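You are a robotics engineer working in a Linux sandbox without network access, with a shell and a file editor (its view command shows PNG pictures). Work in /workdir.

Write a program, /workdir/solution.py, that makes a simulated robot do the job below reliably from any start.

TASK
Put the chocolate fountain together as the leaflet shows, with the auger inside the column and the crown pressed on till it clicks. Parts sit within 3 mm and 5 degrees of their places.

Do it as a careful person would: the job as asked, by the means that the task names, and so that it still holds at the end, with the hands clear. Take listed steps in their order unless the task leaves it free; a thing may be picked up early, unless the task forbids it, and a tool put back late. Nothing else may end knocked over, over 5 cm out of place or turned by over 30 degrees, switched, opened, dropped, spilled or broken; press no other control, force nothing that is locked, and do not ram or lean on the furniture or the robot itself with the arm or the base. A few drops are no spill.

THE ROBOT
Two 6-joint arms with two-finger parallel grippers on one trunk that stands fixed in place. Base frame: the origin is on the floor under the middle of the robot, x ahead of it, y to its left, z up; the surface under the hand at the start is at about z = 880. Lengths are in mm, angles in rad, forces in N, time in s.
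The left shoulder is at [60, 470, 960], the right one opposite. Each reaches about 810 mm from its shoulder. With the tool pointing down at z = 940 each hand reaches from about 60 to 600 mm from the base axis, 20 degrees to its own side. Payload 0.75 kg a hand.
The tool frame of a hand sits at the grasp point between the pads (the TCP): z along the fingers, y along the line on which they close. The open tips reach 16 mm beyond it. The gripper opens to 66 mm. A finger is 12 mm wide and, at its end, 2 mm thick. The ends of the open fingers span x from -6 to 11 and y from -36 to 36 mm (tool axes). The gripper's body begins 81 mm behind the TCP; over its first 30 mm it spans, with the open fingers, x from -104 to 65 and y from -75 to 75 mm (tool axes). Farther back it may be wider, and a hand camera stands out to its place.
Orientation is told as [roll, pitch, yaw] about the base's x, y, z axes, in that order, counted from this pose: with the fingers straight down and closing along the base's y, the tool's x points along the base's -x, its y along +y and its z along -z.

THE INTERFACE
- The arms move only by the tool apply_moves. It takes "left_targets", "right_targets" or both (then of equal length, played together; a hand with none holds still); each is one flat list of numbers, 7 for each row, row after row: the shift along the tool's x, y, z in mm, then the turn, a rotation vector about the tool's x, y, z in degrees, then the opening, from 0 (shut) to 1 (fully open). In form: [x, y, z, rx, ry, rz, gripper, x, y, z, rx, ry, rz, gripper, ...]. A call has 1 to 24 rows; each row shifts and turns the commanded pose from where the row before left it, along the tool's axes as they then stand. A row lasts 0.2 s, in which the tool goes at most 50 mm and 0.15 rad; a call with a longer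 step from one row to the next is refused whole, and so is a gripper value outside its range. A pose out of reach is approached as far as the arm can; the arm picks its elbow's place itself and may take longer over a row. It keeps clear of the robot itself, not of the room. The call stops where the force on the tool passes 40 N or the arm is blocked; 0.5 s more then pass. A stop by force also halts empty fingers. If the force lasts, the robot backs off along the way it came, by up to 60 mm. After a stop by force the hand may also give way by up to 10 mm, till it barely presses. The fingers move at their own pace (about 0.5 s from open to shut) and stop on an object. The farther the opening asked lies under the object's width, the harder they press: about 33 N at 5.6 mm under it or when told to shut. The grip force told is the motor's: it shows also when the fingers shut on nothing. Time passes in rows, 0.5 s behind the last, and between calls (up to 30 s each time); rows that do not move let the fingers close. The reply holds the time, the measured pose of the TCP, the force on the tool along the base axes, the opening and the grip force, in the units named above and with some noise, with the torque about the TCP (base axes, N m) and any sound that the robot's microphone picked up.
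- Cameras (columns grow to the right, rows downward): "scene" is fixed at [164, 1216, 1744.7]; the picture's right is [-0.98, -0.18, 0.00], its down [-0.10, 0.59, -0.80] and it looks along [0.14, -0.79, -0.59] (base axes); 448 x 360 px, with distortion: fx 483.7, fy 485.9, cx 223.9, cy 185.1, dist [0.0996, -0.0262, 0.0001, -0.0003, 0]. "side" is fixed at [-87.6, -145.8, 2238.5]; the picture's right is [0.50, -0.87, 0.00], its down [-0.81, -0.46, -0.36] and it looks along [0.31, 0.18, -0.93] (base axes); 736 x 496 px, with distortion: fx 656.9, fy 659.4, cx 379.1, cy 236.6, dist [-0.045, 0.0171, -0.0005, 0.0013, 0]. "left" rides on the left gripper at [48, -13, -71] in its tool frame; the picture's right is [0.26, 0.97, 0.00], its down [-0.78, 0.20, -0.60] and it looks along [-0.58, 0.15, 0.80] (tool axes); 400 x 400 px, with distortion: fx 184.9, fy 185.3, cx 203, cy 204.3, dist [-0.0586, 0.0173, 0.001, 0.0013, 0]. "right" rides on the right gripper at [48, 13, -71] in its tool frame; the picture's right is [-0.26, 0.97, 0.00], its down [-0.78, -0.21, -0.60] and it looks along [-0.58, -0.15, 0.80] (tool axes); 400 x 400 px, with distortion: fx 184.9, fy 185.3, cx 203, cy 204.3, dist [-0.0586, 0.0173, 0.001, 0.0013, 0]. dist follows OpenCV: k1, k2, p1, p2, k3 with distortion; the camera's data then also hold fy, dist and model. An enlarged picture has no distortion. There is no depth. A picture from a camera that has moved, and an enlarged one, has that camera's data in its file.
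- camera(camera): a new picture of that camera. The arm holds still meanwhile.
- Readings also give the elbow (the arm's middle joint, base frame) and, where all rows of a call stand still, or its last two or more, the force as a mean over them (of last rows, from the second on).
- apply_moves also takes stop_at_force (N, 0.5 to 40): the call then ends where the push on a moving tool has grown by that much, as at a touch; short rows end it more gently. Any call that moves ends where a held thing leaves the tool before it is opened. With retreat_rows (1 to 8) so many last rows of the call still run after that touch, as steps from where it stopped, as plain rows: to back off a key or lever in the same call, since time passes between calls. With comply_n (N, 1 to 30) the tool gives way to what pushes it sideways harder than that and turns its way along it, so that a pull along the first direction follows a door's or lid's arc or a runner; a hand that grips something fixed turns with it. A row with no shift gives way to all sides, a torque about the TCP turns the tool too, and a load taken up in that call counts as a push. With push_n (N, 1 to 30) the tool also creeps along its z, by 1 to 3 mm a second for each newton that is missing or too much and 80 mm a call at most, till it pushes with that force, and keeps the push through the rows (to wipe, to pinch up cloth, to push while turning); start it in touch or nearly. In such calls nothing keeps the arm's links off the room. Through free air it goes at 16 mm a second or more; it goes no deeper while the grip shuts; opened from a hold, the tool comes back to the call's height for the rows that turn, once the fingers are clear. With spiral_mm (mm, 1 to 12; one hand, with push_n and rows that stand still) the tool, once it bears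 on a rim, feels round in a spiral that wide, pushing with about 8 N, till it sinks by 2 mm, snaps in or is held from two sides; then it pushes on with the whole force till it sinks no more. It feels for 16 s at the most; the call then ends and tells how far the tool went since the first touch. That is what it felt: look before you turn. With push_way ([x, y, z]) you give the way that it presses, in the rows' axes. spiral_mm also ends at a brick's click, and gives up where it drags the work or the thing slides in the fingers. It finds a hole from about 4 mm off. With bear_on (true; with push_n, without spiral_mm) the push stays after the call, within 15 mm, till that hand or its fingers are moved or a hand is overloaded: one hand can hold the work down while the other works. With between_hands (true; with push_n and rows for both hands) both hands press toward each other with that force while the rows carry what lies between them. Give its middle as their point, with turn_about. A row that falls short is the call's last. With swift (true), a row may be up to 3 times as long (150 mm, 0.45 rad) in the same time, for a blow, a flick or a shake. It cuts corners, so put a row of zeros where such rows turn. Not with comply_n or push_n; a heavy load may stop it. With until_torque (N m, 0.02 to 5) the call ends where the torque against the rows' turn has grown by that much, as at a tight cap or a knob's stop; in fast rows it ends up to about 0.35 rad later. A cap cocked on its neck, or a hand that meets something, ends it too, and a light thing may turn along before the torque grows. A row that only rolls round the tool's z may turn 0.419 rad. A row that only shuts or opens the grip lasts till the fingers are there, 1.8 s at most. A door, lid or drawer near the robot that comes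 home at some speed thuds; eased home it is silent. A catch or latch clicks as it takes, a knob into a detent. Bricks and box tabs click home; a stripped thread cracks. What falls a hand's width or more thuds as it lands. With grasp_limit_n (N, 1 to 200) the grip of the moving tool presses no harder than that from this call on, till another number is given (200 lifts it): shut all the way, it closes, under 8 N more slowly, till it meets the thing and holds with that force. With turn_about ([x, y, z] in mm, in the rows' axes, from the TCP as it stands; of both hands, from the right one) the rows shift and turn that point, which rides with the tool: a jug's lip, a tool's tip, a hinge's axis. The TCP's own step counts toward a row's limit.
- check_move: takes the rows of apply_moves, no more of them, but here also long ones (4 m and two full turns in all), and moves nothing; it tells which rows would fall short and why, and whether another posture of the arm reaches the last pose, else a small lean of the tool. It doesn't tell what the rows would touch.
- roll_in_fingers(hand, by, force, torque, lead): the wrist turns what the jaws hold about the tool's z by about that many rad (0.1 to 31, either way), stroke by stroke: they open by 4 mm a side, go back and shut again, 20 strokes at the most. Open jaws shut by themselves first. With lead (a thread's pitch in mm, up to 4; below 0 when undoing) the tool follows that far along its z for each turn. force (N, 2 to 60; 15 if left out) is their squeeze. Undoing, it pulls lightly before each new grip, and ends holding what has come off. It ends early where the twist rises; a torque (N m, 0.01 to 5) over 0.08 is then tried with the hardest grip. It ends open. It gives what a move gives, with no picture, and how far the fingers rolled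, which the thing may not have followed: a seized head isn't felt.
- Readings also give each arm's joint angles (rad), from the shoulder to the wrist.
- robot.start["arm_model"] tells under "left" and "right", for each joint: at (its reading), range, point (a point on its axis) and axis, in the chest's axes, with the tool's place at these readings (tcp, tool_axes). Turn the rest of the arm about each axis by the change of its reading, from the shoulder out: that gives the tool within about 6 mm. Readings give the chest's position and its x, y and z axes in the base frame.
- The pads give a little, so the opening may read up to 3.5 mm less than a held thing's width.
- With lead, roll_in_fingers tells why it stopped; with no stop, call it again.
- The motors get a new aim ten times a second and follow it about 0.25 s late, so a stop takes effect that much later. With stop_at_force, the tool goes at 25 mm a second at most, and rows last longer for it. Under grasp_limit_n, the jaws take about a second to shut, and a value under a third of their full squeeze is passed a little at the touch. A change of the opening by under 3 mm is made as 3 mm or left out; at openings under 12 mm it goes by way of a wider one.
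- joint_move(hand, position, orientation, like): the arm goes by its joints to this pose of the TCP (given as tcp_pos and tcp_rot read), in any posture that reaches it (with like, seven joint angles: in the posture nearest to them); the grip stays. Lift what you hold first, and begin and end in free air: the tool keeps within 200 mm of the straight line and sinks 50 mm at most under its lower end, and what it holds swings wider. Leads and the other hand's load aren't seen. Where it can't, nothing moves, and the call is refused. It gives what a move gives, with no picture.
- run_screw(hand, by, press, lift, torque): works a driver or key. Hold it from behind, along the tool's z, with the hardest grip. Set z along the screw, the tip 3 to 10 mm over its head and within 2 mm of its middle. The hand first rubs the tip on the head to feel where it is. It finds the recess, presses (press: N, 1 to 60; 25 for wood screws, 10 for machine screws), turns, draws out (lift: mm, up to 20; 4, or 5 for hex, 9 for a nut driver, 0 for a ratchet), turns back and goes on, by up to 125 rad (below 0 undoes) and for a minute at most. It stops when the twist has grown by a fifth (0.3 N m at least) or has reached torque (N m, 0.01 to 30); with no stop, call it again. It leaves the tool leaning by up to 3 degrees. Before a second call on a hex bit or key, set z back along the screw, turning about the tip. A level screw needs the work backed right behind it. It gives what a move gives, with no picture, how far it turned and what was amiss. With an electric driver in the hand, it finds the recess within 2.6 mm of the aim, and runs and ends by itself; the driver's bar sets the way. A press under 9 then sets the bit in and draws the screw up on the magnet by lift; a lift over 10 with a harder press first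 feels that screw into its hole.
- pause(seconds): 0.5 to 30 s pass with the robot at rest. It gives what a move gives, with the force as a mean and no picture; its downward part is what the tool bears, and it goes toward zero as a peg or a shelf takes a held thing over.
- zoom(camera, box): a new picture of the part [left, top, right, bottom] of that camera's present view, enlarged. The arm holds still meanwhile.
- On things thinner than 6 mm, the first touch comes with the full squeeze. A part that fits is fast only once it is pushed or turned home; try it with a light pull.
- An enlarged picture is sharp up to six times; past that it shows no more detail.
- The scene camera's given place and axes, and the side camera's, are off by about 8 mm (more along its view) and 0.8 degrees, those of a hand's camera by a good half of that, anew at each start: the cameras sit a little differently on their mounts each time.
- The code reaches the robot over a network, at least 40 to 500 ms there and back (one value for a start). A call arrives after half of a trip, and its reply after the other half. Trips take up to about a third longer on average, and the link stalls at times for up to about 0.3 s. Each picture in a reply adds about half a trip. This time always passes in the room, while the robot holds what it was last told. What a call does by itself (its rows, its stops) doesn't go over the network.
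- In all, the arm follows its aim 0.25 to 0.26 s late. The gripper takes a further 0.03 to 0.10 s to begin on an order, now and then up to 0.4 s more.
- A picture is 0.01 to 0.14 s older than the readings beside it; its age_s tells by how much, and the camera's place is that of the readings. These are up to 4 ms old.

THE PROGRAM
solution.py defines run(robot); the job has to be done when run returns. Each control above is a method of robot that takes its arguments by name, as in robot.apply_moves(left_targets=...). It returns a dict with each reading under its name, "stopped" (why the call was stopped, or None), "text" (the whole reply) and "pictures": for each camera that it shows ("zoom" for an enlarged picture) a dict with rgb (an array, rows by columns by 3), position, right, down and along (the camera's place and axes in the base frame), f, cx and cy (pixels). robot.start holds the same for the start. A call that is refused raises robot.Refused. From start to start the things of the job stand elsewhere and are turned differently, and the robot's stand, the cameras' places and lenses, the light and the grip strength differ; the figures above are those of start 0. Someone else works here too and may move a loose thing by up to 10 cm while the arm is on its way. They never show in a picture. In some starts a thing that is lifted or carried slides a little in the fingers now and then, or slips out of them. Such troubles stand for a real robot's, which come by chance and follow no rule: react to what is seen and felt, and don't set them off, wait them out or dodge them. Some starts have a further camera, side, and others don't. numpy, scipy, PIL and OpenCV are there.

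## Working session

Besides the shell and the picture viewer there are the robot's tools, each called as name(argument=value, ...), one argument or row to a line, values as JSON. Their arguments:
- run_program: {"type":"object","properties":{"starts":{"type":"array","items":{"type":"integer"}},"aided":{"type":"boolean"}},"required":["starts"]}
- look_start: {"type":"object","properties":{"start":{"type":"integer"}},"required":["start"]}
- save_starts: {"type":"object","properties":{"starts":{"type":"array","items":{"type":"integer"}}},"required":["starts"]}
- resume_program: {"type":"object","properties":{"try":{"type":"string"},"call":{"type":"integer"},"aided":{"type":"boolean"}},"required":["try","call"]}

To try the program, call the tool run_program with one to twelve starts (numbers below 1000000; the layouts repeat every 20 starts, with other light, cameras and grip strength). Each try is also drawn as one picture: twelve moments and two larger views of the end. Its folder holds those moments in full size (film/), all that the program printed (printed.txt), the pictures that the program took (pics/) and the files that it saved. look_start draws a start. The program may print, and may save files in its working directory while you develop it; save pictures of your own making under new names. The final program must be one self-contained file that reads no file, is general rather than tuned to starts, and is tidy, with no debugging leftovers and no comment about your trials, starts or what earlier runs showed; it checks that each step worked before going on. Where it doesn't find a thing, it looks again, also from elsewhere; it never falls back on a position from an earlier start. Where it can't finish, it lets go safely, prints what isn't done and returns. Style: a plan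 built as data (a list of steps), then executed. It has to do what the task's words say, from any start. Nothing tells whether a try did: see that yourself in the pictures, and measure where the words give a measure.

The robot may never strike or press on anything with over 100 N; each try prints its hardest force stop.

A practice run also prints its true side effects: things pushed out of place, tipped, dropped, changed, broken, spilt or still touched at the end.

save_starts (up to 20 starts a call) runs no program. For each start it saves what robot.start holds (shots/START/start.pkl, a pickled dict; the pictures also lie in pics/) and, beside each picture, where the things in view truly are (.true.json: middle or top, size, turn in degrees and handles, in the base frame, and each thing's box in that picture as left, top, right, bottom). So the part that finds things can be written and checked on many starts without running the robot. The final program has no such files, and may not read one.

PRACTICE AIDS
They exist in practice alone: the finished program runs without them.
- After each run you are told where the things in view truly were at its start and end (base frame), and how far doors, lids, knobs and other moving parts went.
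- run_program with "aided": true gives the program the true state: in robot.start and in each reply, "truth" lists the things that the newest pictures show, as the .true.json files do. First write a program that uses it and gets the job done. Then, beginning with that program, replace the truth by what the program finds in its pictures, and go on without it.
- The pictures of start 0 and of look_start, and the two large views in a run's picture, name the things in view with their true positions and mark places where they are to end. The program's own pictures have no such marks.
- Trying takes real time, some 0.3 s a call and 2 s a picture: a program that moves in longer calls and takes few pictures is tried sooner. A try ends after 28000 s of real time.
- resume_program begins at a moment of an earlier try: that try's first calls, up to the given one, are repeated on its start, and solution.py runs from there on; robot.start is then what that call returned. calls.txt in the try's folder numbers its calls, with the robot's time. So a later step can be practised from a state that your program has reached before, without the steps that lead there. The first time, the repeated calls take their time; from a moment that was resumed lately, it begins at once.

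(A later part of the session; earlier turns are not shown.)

View /workdir/runs/024_start302/film.png

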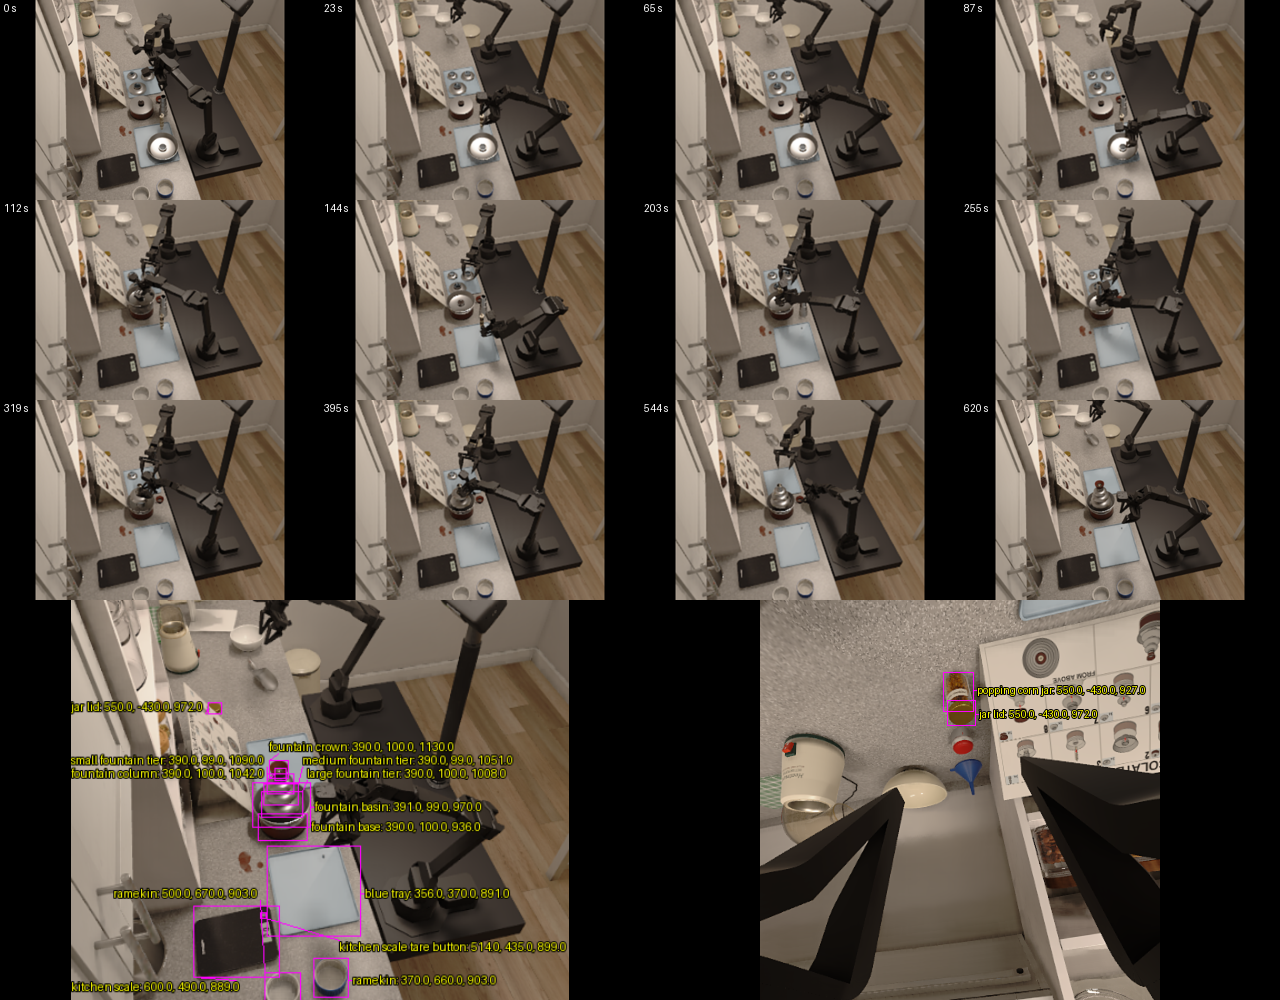

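run_program(
  starts=[312,313,314,315,316,317,318,319],
)

```text
start 312: the program ran to its end; ended at 525 s after 464 calls; force stops 0; side effects: none; picture: runs/025_start312/film.png
truly, at the start (base frame, mm): fountain base middle [390.0, 100.0, 936.0], turned -90.0 degrees; fountain basin middle [350.0, 409.0, 903.0], turned -89.0 degrees; fountain auger middle [300.0, 268.0, 961.0], turned -89.0 degrees; fountain column middle [432.0, 273.0, 971.0], turned -89.0 degrees; large fountain tier middle [375.0, -104.0, 903.0], turned -90.0 degrees; medium fountain tier middle [276.0, -212.0, 902.0], turned -90.0 degrees; small fountain tier middle [398.0, -252.0, 901.0], turned -90.0 degrees; fountain crown middle [258.0, -82.0, 899.0], turned -90.0 degrees; blue tray middle [332.0, -168.0, 886.0], turned -90.0 degrees; leaflet middle [578.0, -165.0, 1013.0], turned -90.0 degrees; blue tray middle [358.0, 369.0, 891.0], turned -89.0 degrees; jar lid middle [550.0, -430.0, 972.0], turned -80.0 degrees
truly, at the end (base frame, mm): fountain base middle [390.0, 100.0, 936.0], turned -90.0 degrees; fountain basin middle [391.0, 100.0, 970.0], turned -126.0 degrees; fountain auger middle [390.0, 100.0, 1050.0], turned -84.0 degrees; fountain column middle [391.0, 101.0, 1042.0], turned -103.0 degrees; large fountain tier middle [392.0, 101.0, 1008.0], turned -111.0 degrees; medium fountain tier middle [392.0, 101.0, 1051.0], turned -38.0 degrees; small fountain tier middle [392.0, 101.0, 1090.0], turned -84.0 degrees; fountain crown middle [391.0, 101.0, 1130.0], turned -96.0 degrees; jar lid middle [550.0, -430.0, 972.0], turned -80.0 degrees; blue tray middle [358.0, 369.0, 891.0], turned -89.0 degrees; popping corn jar middle [550.0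, -430.0, 927.0], turned -80.0 degrees; kitchen scale tare button middle [514.0, 435.0, 899.0], slid to -0.0 (shut 0.0, open 2.0); ramekin middle [370.0, 660.0, 903.0], turned -90.0 degrees; blue tray middle [332.0, -168.0, 886.0], turned -90.0 degrees; kitchen scale middle [600.0, 490.0, 889.0], turned -90.0 degrees; ramekin middle [500.0, 670.0, 903.0], turned -90.0 degrees
truly, parts that move: kitchen scale tare button slides from 0 (shut) to 2 (open) mm: -0 at the start, -0 to -0 on the way, -0 at the end; top right pantry counter drawer slides from 0 (shut) to 705 (open) mm: 0 at the start, 0 to 0 on the way, 0 at the end
The fountain is put together.

start 313: the program ran to its end; ended at 440 s after 419 calls; force stops 0; side effects: none; picture: runs/025_start313/film.png
truly, at the start (base frame, mm): fountain base middle [390.0, 50.0, 936.0], turned -90.0 degrees; fountain basin middle [341.0, 351.0, 903.0], turned -86.0 degrees; fountain auger middle [298.0, 208.0, 961.0], turned -86.0 degrees; fountain column middle [577.0, 133.0, 966.0], turned 51.0 degrees; large fountain tier middle [378.0, -134.0, 903.0], turned -90.0 degrees; medium fountain tier middle [280.0, -243.0, 902.0], turned -90.0 degrees; small fountain tier middle [402.0, -282.0, 901.0], turned -90.0 degrees; fountain crown middle [244.0, -94.0, 899.0], turned -165.0 degrees; blue tray middle [336.0, -198.0, 886.0], turned -90.0 degrees; leaflet middle [578.0, -215.0, 1013.0], turned -90.0 degrees; blue tray middle [352.0, 312.0, 891.0], turned -86.0 degrees; jar lid middle [550.0, -480.0, 972.0], turned -80.0 degrees; popping corn jar middle [550.0, -480.0, 927.0], turned -80.0 degrees; chopped peanut jar middle [727.0, -103.0, 1236.0], turned -90.0 degrees; kitchen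 scale tare button middle [514.0, 385.0, 899.0], slid to -0.0 (shut 0.0, open 2.0); jar lid middle [749.0, -93.0, 1045.0], turned -87.0 degrees
truly, at the end (base frame, mm): fountain base middle [390.0, 50.0, 936.0], turned -90.0 degrees; fountain basin middle [391.0, 50.0, 970.0], turned -115.0 degrees; fountain auger middle [390.0, 50.0, 1050.0], turned -132.0 degrees; fountain column middle [391.0, 50.0, 1042.0], turned 35.0 degrees; large fountain tier middle [391.0, 50.0, 1008.0], turned -23.0 degrees; medium fountain tier middle [391.0, 50.0, 1051.0], turned -43.0 degrees; small fountain tier middle [391.0, 50.0, 1090.0], turned -87.0 degrees; fountain crown middle [391.0, 50.0, 1130.0], turned -176.0 degrees; jar lid middle [550.0, -480.0, 972.0], turned -80.0 degrees; blue tray middle [352.0, 312.0, 891.0], turned -86.0 degrees; ramekin middle [370.0, 610.0, 903.0], turned -90.0 degrees; popping corn jar middle [550.0, -480.0, 927.0], turned -80.0 degrees; kitchen scale tare button middle [514.0, 385.0, 899.0], slid to -0.0 (shut 0.0, open 2.0); leaflet middle [578.0, -215.0, 1013.0], turned -90.0 degrees; ramekin middle [500.0, 620.0, 903.0], turned -90.0 degrees; blue tray middle [336.0, -198.0, 886.0], turned -90.0 degrees
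truly, parts that move: kitchen scale tare button slides from 0 (shut) to 2 (open) mm: -0 at the start, -0 to -0 on the way, -0 at the end; top right pantry counter drawer slides from 0 (shut) to 705 (open) mm: 0 at the start, 0 to 0 on the way, 0 at the end; dial turns from 0 (shut) to 355 (open) degrees: 0 at the start, 0 to 0 on the way, 0 at the end
The fountain is put together.

start 314: the program ran to its end; ended at 443 s after 423 calls; force stops 0; side effects: none; picture: runs/025_start314/film.png
truly, at the start (base frame, mm): fountain base middle [440.0, -50.0, 936.0], turned -90.0 degrees; fountain basin middle [402.0, 263.0, 903.0], turned -89.0 degrees; fountain auger middle [351.0, 123.0, 961.0], turned -89.0 degrees; fountain column middle [483.0, 127.0, 971.0], turned -89.0 degrees; large fountain tier middle [442.0, -231.0, 903.0], turned -91.0 degrees; medium fountain tier middle [341.0, -338.0, 902.0], turned -91.0 degrees; small fountain tier middle [462.0, -380.0, 901.0], turned -91.0 degrees; fountain crown middle [312.0, -190.0, 899.0], turned 87.0 degrees; ramekin middle [420.0, 510.0, 903.0], turned -90.0 degrees; ramekin middle [550.0, 520.0, 903.0], turned -90.0 degrees; blue tray middle [398.0, -294.0, 886.0], turned -91.0 degrees; nut mill crank middle [600.0, 692.0, 1052.0], turned to 0.0 degrees (shut 0.0, open 360.0); kitchen scale tare button middle [564.0, 285.0, 899.0], slid to -0.0 (shut 0.0, open 2.0); blue tray middle [410.0, 223.0, 891.0], turned -89.0 degrees; wooden spoon middle [310.0, 750.0, 888.0], turned -87.0 degrees; kitchen scale middle [650.0, 340.0, 889.0], turned -90.0 degrees
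truly, at the end (base frame, mm): fountain base middle [440.0, -50.0, 936.0], turned -90.0 degrees; fountain basin middle [441.0, -50.0, 970.0], turned -133.0 degrees; fountain auger middle [440.0, -50.0, 1050.0], turned -121.0 degrees; fountain column middle [441.0, -50.0, 1042.0], turned -104.0 degrees; large fountain tier middle [442.0, -51.0, 1008.0], turned -76.0 degrees; medium fountain tier middle [442.0, -50.0, 1051.0], turned -34.0 degrees; small fountain tier middle [441.0, -50.0, 1090.0], turned -82.0 degrees; fountain crown middle [441.0, -50.0, 1130.0], turned 117.0 degrees; ramekin middle [420.0, 510.0, 903.0], turned -90.0 degrees; blue tray middle [398.0, -294.0, 886.0], turned -91.0 degrees; jar lid middle [600.0, -580.0, 972.0], turned -80.0 degrees; ramekin middle [550.0, 520.0, 903.0], turned -90.0 degrees; nut mill crank middle [600.0, 692.0, 1052.0], turned to 0.0 degrees (shut 0.0, open 360.0); blue tray middle [411.0, 223.0, 891.0], turned -89.0 degrees; leaflet middle [631.0, -313.0, 1013.0], turned -90.0 degrees; kitchen scale tare button middle [564.0, 285.0, 899.0], slid to -0.0 (shut 0.0, open 2.0)
truly, parts that move: nut mill crank turns from 0 (shut) to 360 (open) degrees: 0 at the start, 0 to 0 on the way, 0 at the end; kitchen scale tare button slides from 0 (shut) to 2 (open) mm: -0 at the start, -0 to -0 on the way, -0 at the end; top right pantry counter drawer slides from 0 (shut) to 705 (open) mm: 0 at the start, 0 to 0 on the way, 0 at the end; middle pantry counter cupboard door turns from 0 (shut) to 94 (open) degrees: 0 at the start, 0 to 0 on the way, 0 at the end
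The fountain is put together.

start 315: the program ran to its end; ended at 635 s after 468 calls; force stops 0; side effects: none; picture: runs/025_start315/film.png
truly, at the start (base frame, mm): fountain base middle [390.0, 0.0, 936.0], turned -90.0 degrees; fountain basin middle [352.0, 313.0, 903.0], turned -92.0 degrees; fountain auger middle [296.0, 175.0, 961.0], turned -92.0 degrees; fountain column middle [601.0, 191.0, 966.0], turned 172.0 degrees; large fountain tier middle [388.0, -200.0, 903.0], turned -92.0 degrees; medium fountain tier middle [287.0, -306.0, 902.0], turned -92.0 degrees; small fountain tier middle [407.0, -349.0, 901.0], turned -92.0 degrees; fountain crown middle [254.0, -190.0, 899.0], turned -75.0 degrees; blue tray middle [344.0, -263.0, 886.0], turned -92.0 degrees; blue tray middle [359.0, 273.0, 891.0], turned -92.0 degrees; leaflet middle [578.0, -265.0, 1013.0], turned -90.0 degrees; kitchen scale tare button middle [514.0, 335.0, 899.0], slid to -0.0 (shut 0.0, open 2.0); jar lid middle [550.0, -530.0, 972.0], turned -80.0 degrees; chopped peanut jar middle [728.0, -153.0, 1236.0], turned -90.0 degrees
truly, at the end (base frame, mm): fountain base middle [390.0, 0.0, 936.0], turned -90.0 degrees; fountain basin middle [391.0, 0.0, 970.0], turned -109.0 degrees; fountain auger middle [390.0, 0.0, 1050.0], turned -139.0 degrees; fountain column middle [391.0, 1.0, 1042.0], turned 143.0 degrees; large fountain tier middle [391.0, 1.0, 1008.0], turned -111.0 degrees; medium fountain tier middle [391.0, 1.0, 1051.0], turned -115.0 degrees; small fountain tier middle [391.0, 1.0, 1090.0], turned -39.0 degrees; fountain crown middle [391.0, 1.0, 1130.0], turned -70.0 degrees; jar lid middle [550.0, -530.0, 972.0], turned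 -80.0 degrees; ramekin middle [370.0, 560.0, 903.0], turned -90.0 degrees; blue tray middle [344.0, -263.0, 886.0], turned -92.0 degrees; blue tray middle [359.0, 273.0, 891.0], turned -92.0 degrees; popping corn jar middle [550.0, -530.0, 927.0], turned -80.0 degrees; kitchen scale tare button middle [514.0, 335.0, 899.0], slid to -0.0 (shut 0.0, open 2.0); ramekin middle [500.0, 570.0, 903.0], turned -90.0 degrees; leaflet middle [578.0, -265.0, 1013.0], turned -90.0 degrees
truly, parts that move: kitchen scale tare button slides from 0 (shut) to 2 (open) mm: -0 at the start, -0 to -0 on the way, -0 at the end; nut mill crank turns from 0 (shut) to 360 (open) degrees: 0 at the start, 0 to 0 on the way, 0 at the end; top right pantry counter drawer slides from 0 (shut) to 705 (open) mm: 0 at the start, 0 to 0 on the way, 0 at the end
Taking stock: the basin is not where it was.
The fountain is put together.

start 316: the program ran to its end; ended at 608 s after 487 calls; force stops 0; side effects: none; picture: runs/025_start316/film.png
truly, at the start (base frame, mm): fountain base middle [490.0, 150.0, 936.0], turned -90.0 degrees; fountain basin middle [447.0, 470.0, 903.0], turned -90.0 degrees; fountain auger middle [396.0, 329.0, 961.0], turned -90.0 degrees; fountain column middle [528.0, 333.0, 971.0], turned -90.0 degrees; large fountain tier middle [498.0, -53.0, 903.0], turned -91.0 degrees; medium fountain tier middle [398.0, -160.0, 902.0], turned -91.0 degrees; small fountain tier middle [519.0, -201.0, 901.0], turned -91.0 degrees; fountain crown middle [381.0, -30.0, 899.0], turned -91.0 degrees; blue tray middle [455.0, -116.0, 886.0], turned -91.0 degrees; blue tray middle [455.0, 430.0, 891.0], turned -90.0 degrees; leaflet middle [681.0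, -113.0, 1013.0], turned -90.0 degrees
truly, at the end (base frame, mm): fountain base middle [490.0, 150.0, 936.0], turned -90.0 degrees; fountain basin middle [491.0, 150.0, 970.0], turned -128.0 degrees; fountain auger middle [490.0, 150.0, 1050.0], turned -61.0 degrees; fountain column middle [491.0, 149.0, 1042.0], turned -103.0 degrees; large fountain tier middle [491.0, 149.0, 1008.0], turned -113.0 degrees; medium fountain tier middle [491.0, 149.0, 1051.0], turned -81.0 degrees; small fountain tier middle [491.0, 149.0, 1090.0], turned -71.0 degrees; fountain crown middle [491.0, 149.0, 1130.0], turned -98.0 degrees; blue tray middle [455.0, 430.0, 891.0], turned -90.0 degrees; jar lid middle [650.0, -380.0, 972.0], turned -80.0 degrees; kitchen scale tare button middle [614.0, 485.0, 899.0], slid to -0.0 (shut 0.0, open 2.0)
truly, parts that move: kitchen scale tare button slides from 0 (shut) to 2 (open) mm: -0 at the start, -0 to -0 on the way, -0 at the end; top right pantry counter drawer slides from 0 (shut) to 705 (open) mm: 0 at the start, 0 to 0 on the way, 0 at the end; middle pantry counter cupboard door turns from 0 (shut) to 94 (open) degrees: 0 at the start, 0 to 0 on the way, 0 at the end
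The fountain is put together.

start 317: the program ran to its end; ended at 644 s after 451 calls; force stops 0; side effects: none; picture: runs/025_start317/film.png
truly, at the start (base frame, mm): fountain base middle [490.0, 50.0, 936.0], turned -90.0 degrees; fountain basin middle [429.0, 365.0, 903.0], turned -89.0 degrees; fountain auger middle [378.0, 224.0, 961.0], turned -89.0 degrees; fountain column middle [676.0, 155.0, 966.0], turned 25.0 degrees; large fountain tier middle [481.0, -144.0, 903.0], turned -89.0 degrees; medium fountain tier middle [386.0, -255.0, 902.0], turned -89.0 degrees; small fountain tier middle [509.0, -291.0, 901.0], turned -89.0 degrees; fountain crown middle [363.0, -126.0, 899.0], turned -89.0 degrees; blue tray middle [440.0, -209.0, 886.0], turned -89.0 degrees; blue tray middle [437.0, 325.0, 891.0], turned -89.0 degrees
truly, at the end (base frame, mm): fountain base middle [490.0, 50.0, 936.0], turned -90.0 degrees; fountain basin middle [491.0, 50.0, 970.0], turned -118.0 degrees; fountain auger middle [490.0, 50.0, 1050.0], turned -124.0 degrees; fountain column middle [492.0, 50.0, 1042.0], turned 62.0 degrees; large fountain tier middle [492.0, 50.0, 1008.0], turned -125.0 degrees; medium fountain tier middle [492.0, 50.0, 1051.0], turned -36.0 degrees; small fountain tier middle [491.0, 50.0, 1090.0], turned -88.0 degrees; fountain crown middle [492.0, 50.0, 1130.0], turned -90.0 degrees; blue tray middle [437.0, 325.0, 891.0], turned -89.0 degrees; ramekin middle [470.0, 610.0, 903.0], turned -90.0 degrees; jar lid middle [650.0, -480.0, 972.0], turned -80.0 degrees; blue tray middle [440.0, -209.0, 886.0], turned -89.0 degrees; kitchen scale tare button middle [614.0, 385.0, 899.0], slid to -0.0 (shut 0.0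, open 2.0); popping corn jar middle [650.0, -480.0, 927.0], turned -80.0 degrees
truly, parts that move: kitchen scale tare button slides from 0 (shut) to 2 (open) mm: -0 at the start, -0 to -0 on the way, -0 at the end; top right pantry counter drawer slides from 0 (shut) to 705 (open) mm: 0 at the start, 0 to 0 on the way, 0 at the end; middle pantry counter cupboard door turns from 0 (shut) to 94 (open) degrees: 0 at the start, 0 to 0 on the way, 0 at the end
Taking stock: the column is not where it was.
The fountain is put together.

start 318: the program ran to its end; ended at 721 s after 470 calls; force stops 0; side effects: none; picture: runs/025_start318/film.png
truly, at the start (base frame, mm): fountain base middle [440.0, 0.0, 936.0], turned -90.0 degrees; fountain basin middle [387.0, 319.0, 903.0], turned -88.0 degrees; fountain auger middle [340.0, 177.0, 961.0], turned -88.0 degrees; fountain column middle [304.0, 5.0, 966.0], turned -104.0 degrees; large fountain tier middle [447.0, -193.0, 903.0], turned -91.0 degrees; medium fountain tier middle [347.0, -300.0, 902.0], turned -91.0 degrees; small fountain tier middle [468.0, -341.0, 901.0], turned -91.0 degrees; fountain crown middle [331.0, -187.0, 899.0], turned -112.0 degrees; blue tray middle [404.0, -256.0, 886.0], turned -91.0 degrees; blue tray middle [396.0, 279.0, 891.0], turned -88.0 degrees; leaflet middle [628.0, -265.0, 1013.0], turned -90.0 degrees; kitchen scale tare button middle [564.0, 335.0, 899.0], slid to -0.0 (shut 0.0, open 2.0)
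truly, at the end (base frame, mm): fountain base middle [440.0, 0.0, 936.0], turned -90.0 degrees; fountain basin middle [440.0, 0.0, 970.0], turned -113.0 degrees; fountain auger middle [440.0, 0.0, 1050.0], turned -141.0 degrees; fountain column middle [440.0, 1.0, 1042.0], turned -109.0 degrees; large fountain tier middle [440.0, 0.0, 1008.0], turned -114.0 degrees; medium fountain tier middle [440.0, 1.0, 1051.0], turned -43.0 degrees; small fountain tier middle [440.0, 1.0, 1090.0], turned -89.0 degrees; fountain crown middle [440.0, 1.0, 1130.0], turned -109.0 degrees; ramekin middle [420.0, 560.0, 903.0], turned -90.0 degrees; jar lid middle [600.0, -530.0, 972.0], turned -80.0 degrees; blue tray middle [396.0, 279.0, 891.0], turned -88.0 degrees; blue tray middle [404.0, -256.0, 886.0], turned -91.0 degrees; popping corn jar middle [600.0, -530.0, 927.0], turned -80.0 degrees; ramekin middle [550.0, 570.0, 903.0], turned -90.0 degrees; kitchen scale tare button middle [564.0, 335.0, 899.0], slid to -0.0 (shut 0.0, open 2.0); leaflet middle [628.0, -265.0, 1013.0], turned -90.0 degrees
truly, parts that move: kitchen scale tare button slides from 0 (shut) to 2 (open) mm: -0 at the start, -0 to -0 on the way, -0 at the end
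The fountain is put together.

start 319: the program ran to its end; ended at 646 s after 530 calls; force stops 0; side effects: none; picture: runs/025_start319/film.png
truly, at the start (base frame, mm): fountain base middle [440.0, 100.0, 936.0], turned -90.0 degrees; fountain basin middle [398.0, 424.0, 903.0], turned -91.0 degrees; fountain auger middle [345.0, 284.0, 961.0], turned -91.0 degrees; fountain column middle [477.0, 286.0, 971.0], turned -91.0 degrees; large fountain tier middle [438.0, -95.0, 903.0], turned -91.0 degrees; medium fountain tier middle [339.0, -203.0, 902.0], turned -91.0 degrees; small fountain tier middle [460.0, -243.0, 901.0], turned -91.0 degrees; fountain crown middle [312.0, -54.0, 899.0], turned -34.0 degrees; blue tray middle [395.0, -158.0, 886.0], turned -91.0 degrees; blue tray middle [406.0, 384.0, 891.0], turned -91.0 degrees; leaflet middle [628.0, -165.0, 1013.0], turned -90.0 degrees
truly, at the end (base frame, mm): fountain base middle [440.0, 100.0, 936.0], turned -90.0 degrees; fountain basin middle [441.0, 100.0, 970.0], turned -117.0 degrees; fountain auger middle [440.0, 100.0, 1050.0], turned -150.0 degrees; fountain column middle [441.0, 99.0, 1042.0], turned -100.0 degrees; large fountain tier middle [441.0, 99.0, 1008.0], turned -114.0 degrees; medium fountain tier middle [441.0, 99.0, 1051.0], turned -96.0 degrees; small fountain tier middle [441.0, 99.0, 1090.0], turned -92.0 degrees; fountain crown middle [441.0, 99.0, 1130.0], turned -39.0 degrees; blue tray middle [406.0, 384.0, 891.0], turned -91.0 degrees; jar lid middle [600.0, -430.0, 972.0], turned -80.0 degrees; popping corn jar middle [600.0, -430.0, 927.0], turned -80.0 degrees; kitchen scale tare button middle [564.0, 435.0, 899.0], slid to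 -0.0 (shut 0.0, open 2.0); ramekin middle [420.0, 660.0, 903.0], turned -90.0 degrees; blue tray middle [395.0, -158.0, 886.0], turned -91.0 degrees
truly, parts that move: kitchen scale tare button slides from 0 (shut) to 2 (open) mm: -0 at the start, -0 to -0 on the way, -0 at the end; left pantry counter cupboard door turns from 0 (shut) to 94 (open) degrees: 0 at the start, 0 to 0 on the way, 0 at the end; top right pantry counter drawer slides from 0 (shut) to 705 (open) mm: 0 at the start, 0 to 0 on the way, 0 at the end; middle pantry counter cupboard door turns from 0 (shut) to 94 (open) degrees: 0 at the start, 0 to 0 on the way, 0 at the end
Taking stock: the basin is not where it was.
Taking stock: the left arm stopped: stopped in row 8 (left hand): the held thing left the tool; the commanded pose is now the measured one.
The fountain is put together.
```

```bash
cd /workdir; cmp solution.py runs/025_start319/solution.py && cmp solution.py runs/024_start300/solution.py && echo "same file in both batches"; cat runs/02[45]_*/printed.txt | cut -c1-200 | sed -E 's/the (left|right) arm stopped.*left the tool.*/slipped out/' | sort | uniq -c; grep -l "left the tool" runs/02[45]_*/printed.txt | wc -l
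```

```text
same file in both batches
      5 Taking stock: slipped out
      3 Taking stock: the basin is not where it was.
      1 Taking stock: the column is not where it was.
      1 Taking stock: the crown does not show on its seat.
     20 The fountain is put together.
4
```

View /workdir/runs/025_start319/film.png

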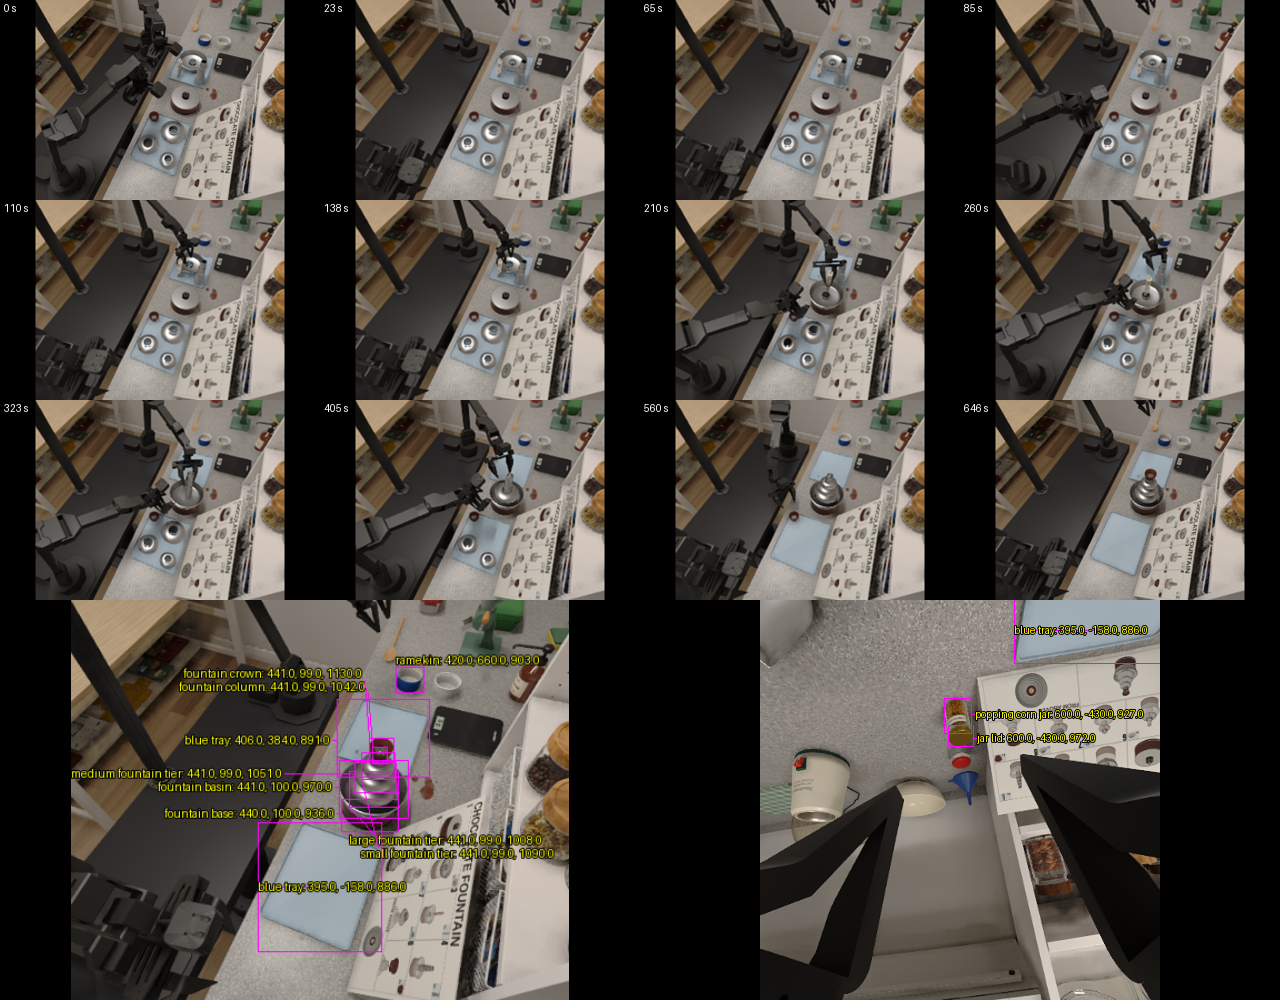

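```bash
cd /workdir && wc -l solution.py && python3 -m py_compile solution.py && echo compiled && ls -l --time-style=full-iso solution.py && ls -d --time-style=full-iso -l runs/024_* runs/025_* | head -30; ls runs/025_start319; grep -nE "open\(|np\.load|pickle|imread|truth" solution.py; for d in runs/024_* runs/025_*; do echo "== $d"; grep -iE "slip|lost|not where|again|not done|isn't" $d/printed.txt | head -8; tail -1 $d/printed.txt; done
```

```text
1378 solution.py
compiled
-rw-r--r-- 1 agent agent 70102 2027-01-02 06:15:36.909802480 +0000 solution.py
drwxr-xr-x 4 agent agent 4096 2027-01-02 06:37:32.653843162 +0000 runs/024_start300
drwxr-xr-x 4 agent agent 4096 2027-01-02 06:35:47.753839918 +0000 runs/024_start301
drwxr-xr-x 4 agent agent 4096 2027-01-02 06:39:36.629846995 +0000 runs/024_start302
drwxr-xr-x 4 agent agent 4096 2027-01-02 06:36:56.857842055 +0000 runs/024_start303
drwxr-xr-x 4 agent agent 4096 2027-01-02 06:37:14.917842613 +0000 runs/024_start304
drwxr-xr-x 4 agent agent 4096 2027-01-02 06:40:19.893848332 +0000 runs/024_start305
drwxr-xr-x 4 agent agent 4096 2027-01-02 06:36:51.425841887 +0000 runs/024_start306
drwxr-xr-x 4 agent agent 4096 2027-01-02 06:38:49.829845548 +0000 runs/024_start307
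drwxr-xr-x 4 agent agent 4096 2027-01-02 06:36:30.729841247 +0000 runs/024_start308
drwxr-xr-x 4 agent agent 4096 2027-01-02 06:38:43.513845352 +0000 runs/024_start309
drwxr-xr-x 4 agent agent 4096 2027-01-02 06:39:06.277846056 +0000 runs/024_start310
drwxr-xr-x 4 agent agent 4096 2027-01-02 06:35:37.761839609 +0000 runs/024_start311
drwxr-xr-x 4 agent agent 4096 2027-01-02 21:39:52.047517090 +0000 runs/025_start312
drwxr-xr-x 4 agent agent 4096 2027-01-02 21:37:52.259513386 +0000 runs/025_start313
drwxr-xr-x 4 agent agent 4096 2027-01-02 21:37:30.603512717 +0000 runs/025_start314
drwxr-xr-x 4 agent agent 4096 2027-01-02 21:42:18.455521617 +0000 runs/025_start315
drwxr-xr-x 4 agent agent 4096 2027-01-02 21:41:05.927519374 +0000 runs/025_start316
drwxr-xr-x 4 agent agent 4096 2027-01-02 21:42:10.159521360 +0000 runs/025_start317
drwxr-xr-x 4 agent agent 4096 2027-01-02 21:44:22.255525445 +0000 runs/025_start318
drwxr-xr-x 4 agent agent 4096 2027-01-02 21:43:14.591523353 +0000 runs/025_start319
calls.txt
film
film.png
pics
printed.txt
solution.py
== runs/024_start300
The fountain is put together.
== runs/024_start301
The fountain is put together.
== runs/024_start302
The fountain is put together.
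== runs/024_start303
The fountain is put together.
== runs/024_start304
The fountain is put together.
== runs/024_start305
The fountain is put together.
== runs/024_start306
The fountain is put together.
== runs/024_start307
Taking stock: the basin is not where it was.
The fountain is put together.
== runs/024_start308
The fountain is put together.
== runs/024_start309
The fountain is put together.
== runs/024_start310
The fountain is put together.
== runs/024_start311
The fountain is put together.
== runs/025_start312
The fountain is put together.
== runs/025_start313
The fountain is put together.
== runs/025_start314
The fountain is put together.
== runs/025_start315
Taking stock: the basin is not where it was.
The fountain is put together.
== runs/025_start316
The fountain is put together.
== runs/025_start317
Taking stock: the column is not where it was.
The fountain is put together.
== runs/025_start318
The fountain is put together.
== runs/025_start319
Taking stock: the basin is not where it was.
The fountain is put together.
```

View /workdir/runs/025_start319/film.png

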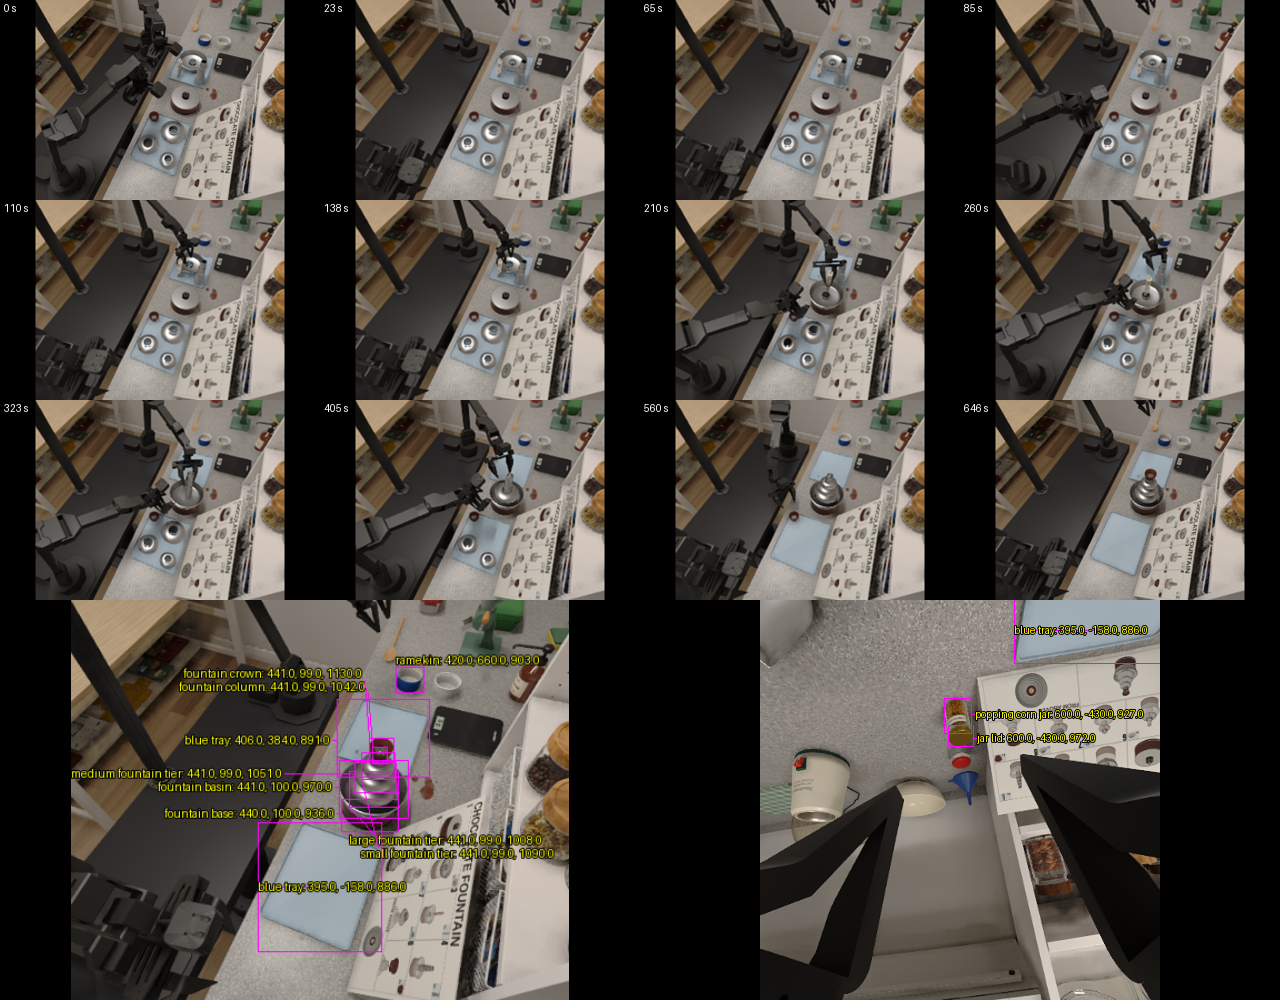

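```bash
cd /workdir && n=0; for d in runs/024_* runs/025_*; do cmp -s solution.py $d/solution.py && n=$((n+1)); done; echo "identical in $n tries"; for d in runs/024_* runs/025_*; do grep -vH "^The fountain is put together" $d/printed.txt; done | cut -c1-200 | head -80
```

```text
identical in 20 tries
runs/024_start302/printed.txt:Taking stock: the right arm stopped: stopped in row 10 (right hand): the held thing left the tool; the commanded pose is now the measured one.
runs/024_start302/printed.txt:Taking stock: the left arm stopped: stopped in row 8 (left hand): the held thing left the tool; the commanded pose is now the measured one.
runs/024_start302/printed.txt:Taking stock: the crown does not show on its seat.
runs/024_start307/printed.txt:Taking stock: the basin is not where it was.
runs/024_start307/printed.txt:Taking stock: the right arm stopped: stopped in row 7 (right hand): the held thing left the tool; the commanded pose is now the measured one.
runs/024_start310/printed.txt:Taking stock: the left arm stopped: stopped in row 8 (left hand): the held thing left the tool; the commanded pose is now the measured one.
runs/025_start315/printed.txt:Taking stock: the basin is not where it was.
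runs/025_start317/printed.txt:Taking stock: the column is not where it was.
runs/025_start319/printed.txt:Taking stock: the basin is not where it was.
runs/025_start319/printed.txt:Taking stock: the left arm stopped: stopped in row 8 (left hand): the held thing left the tool; the commanded pose is now the measured one.
```

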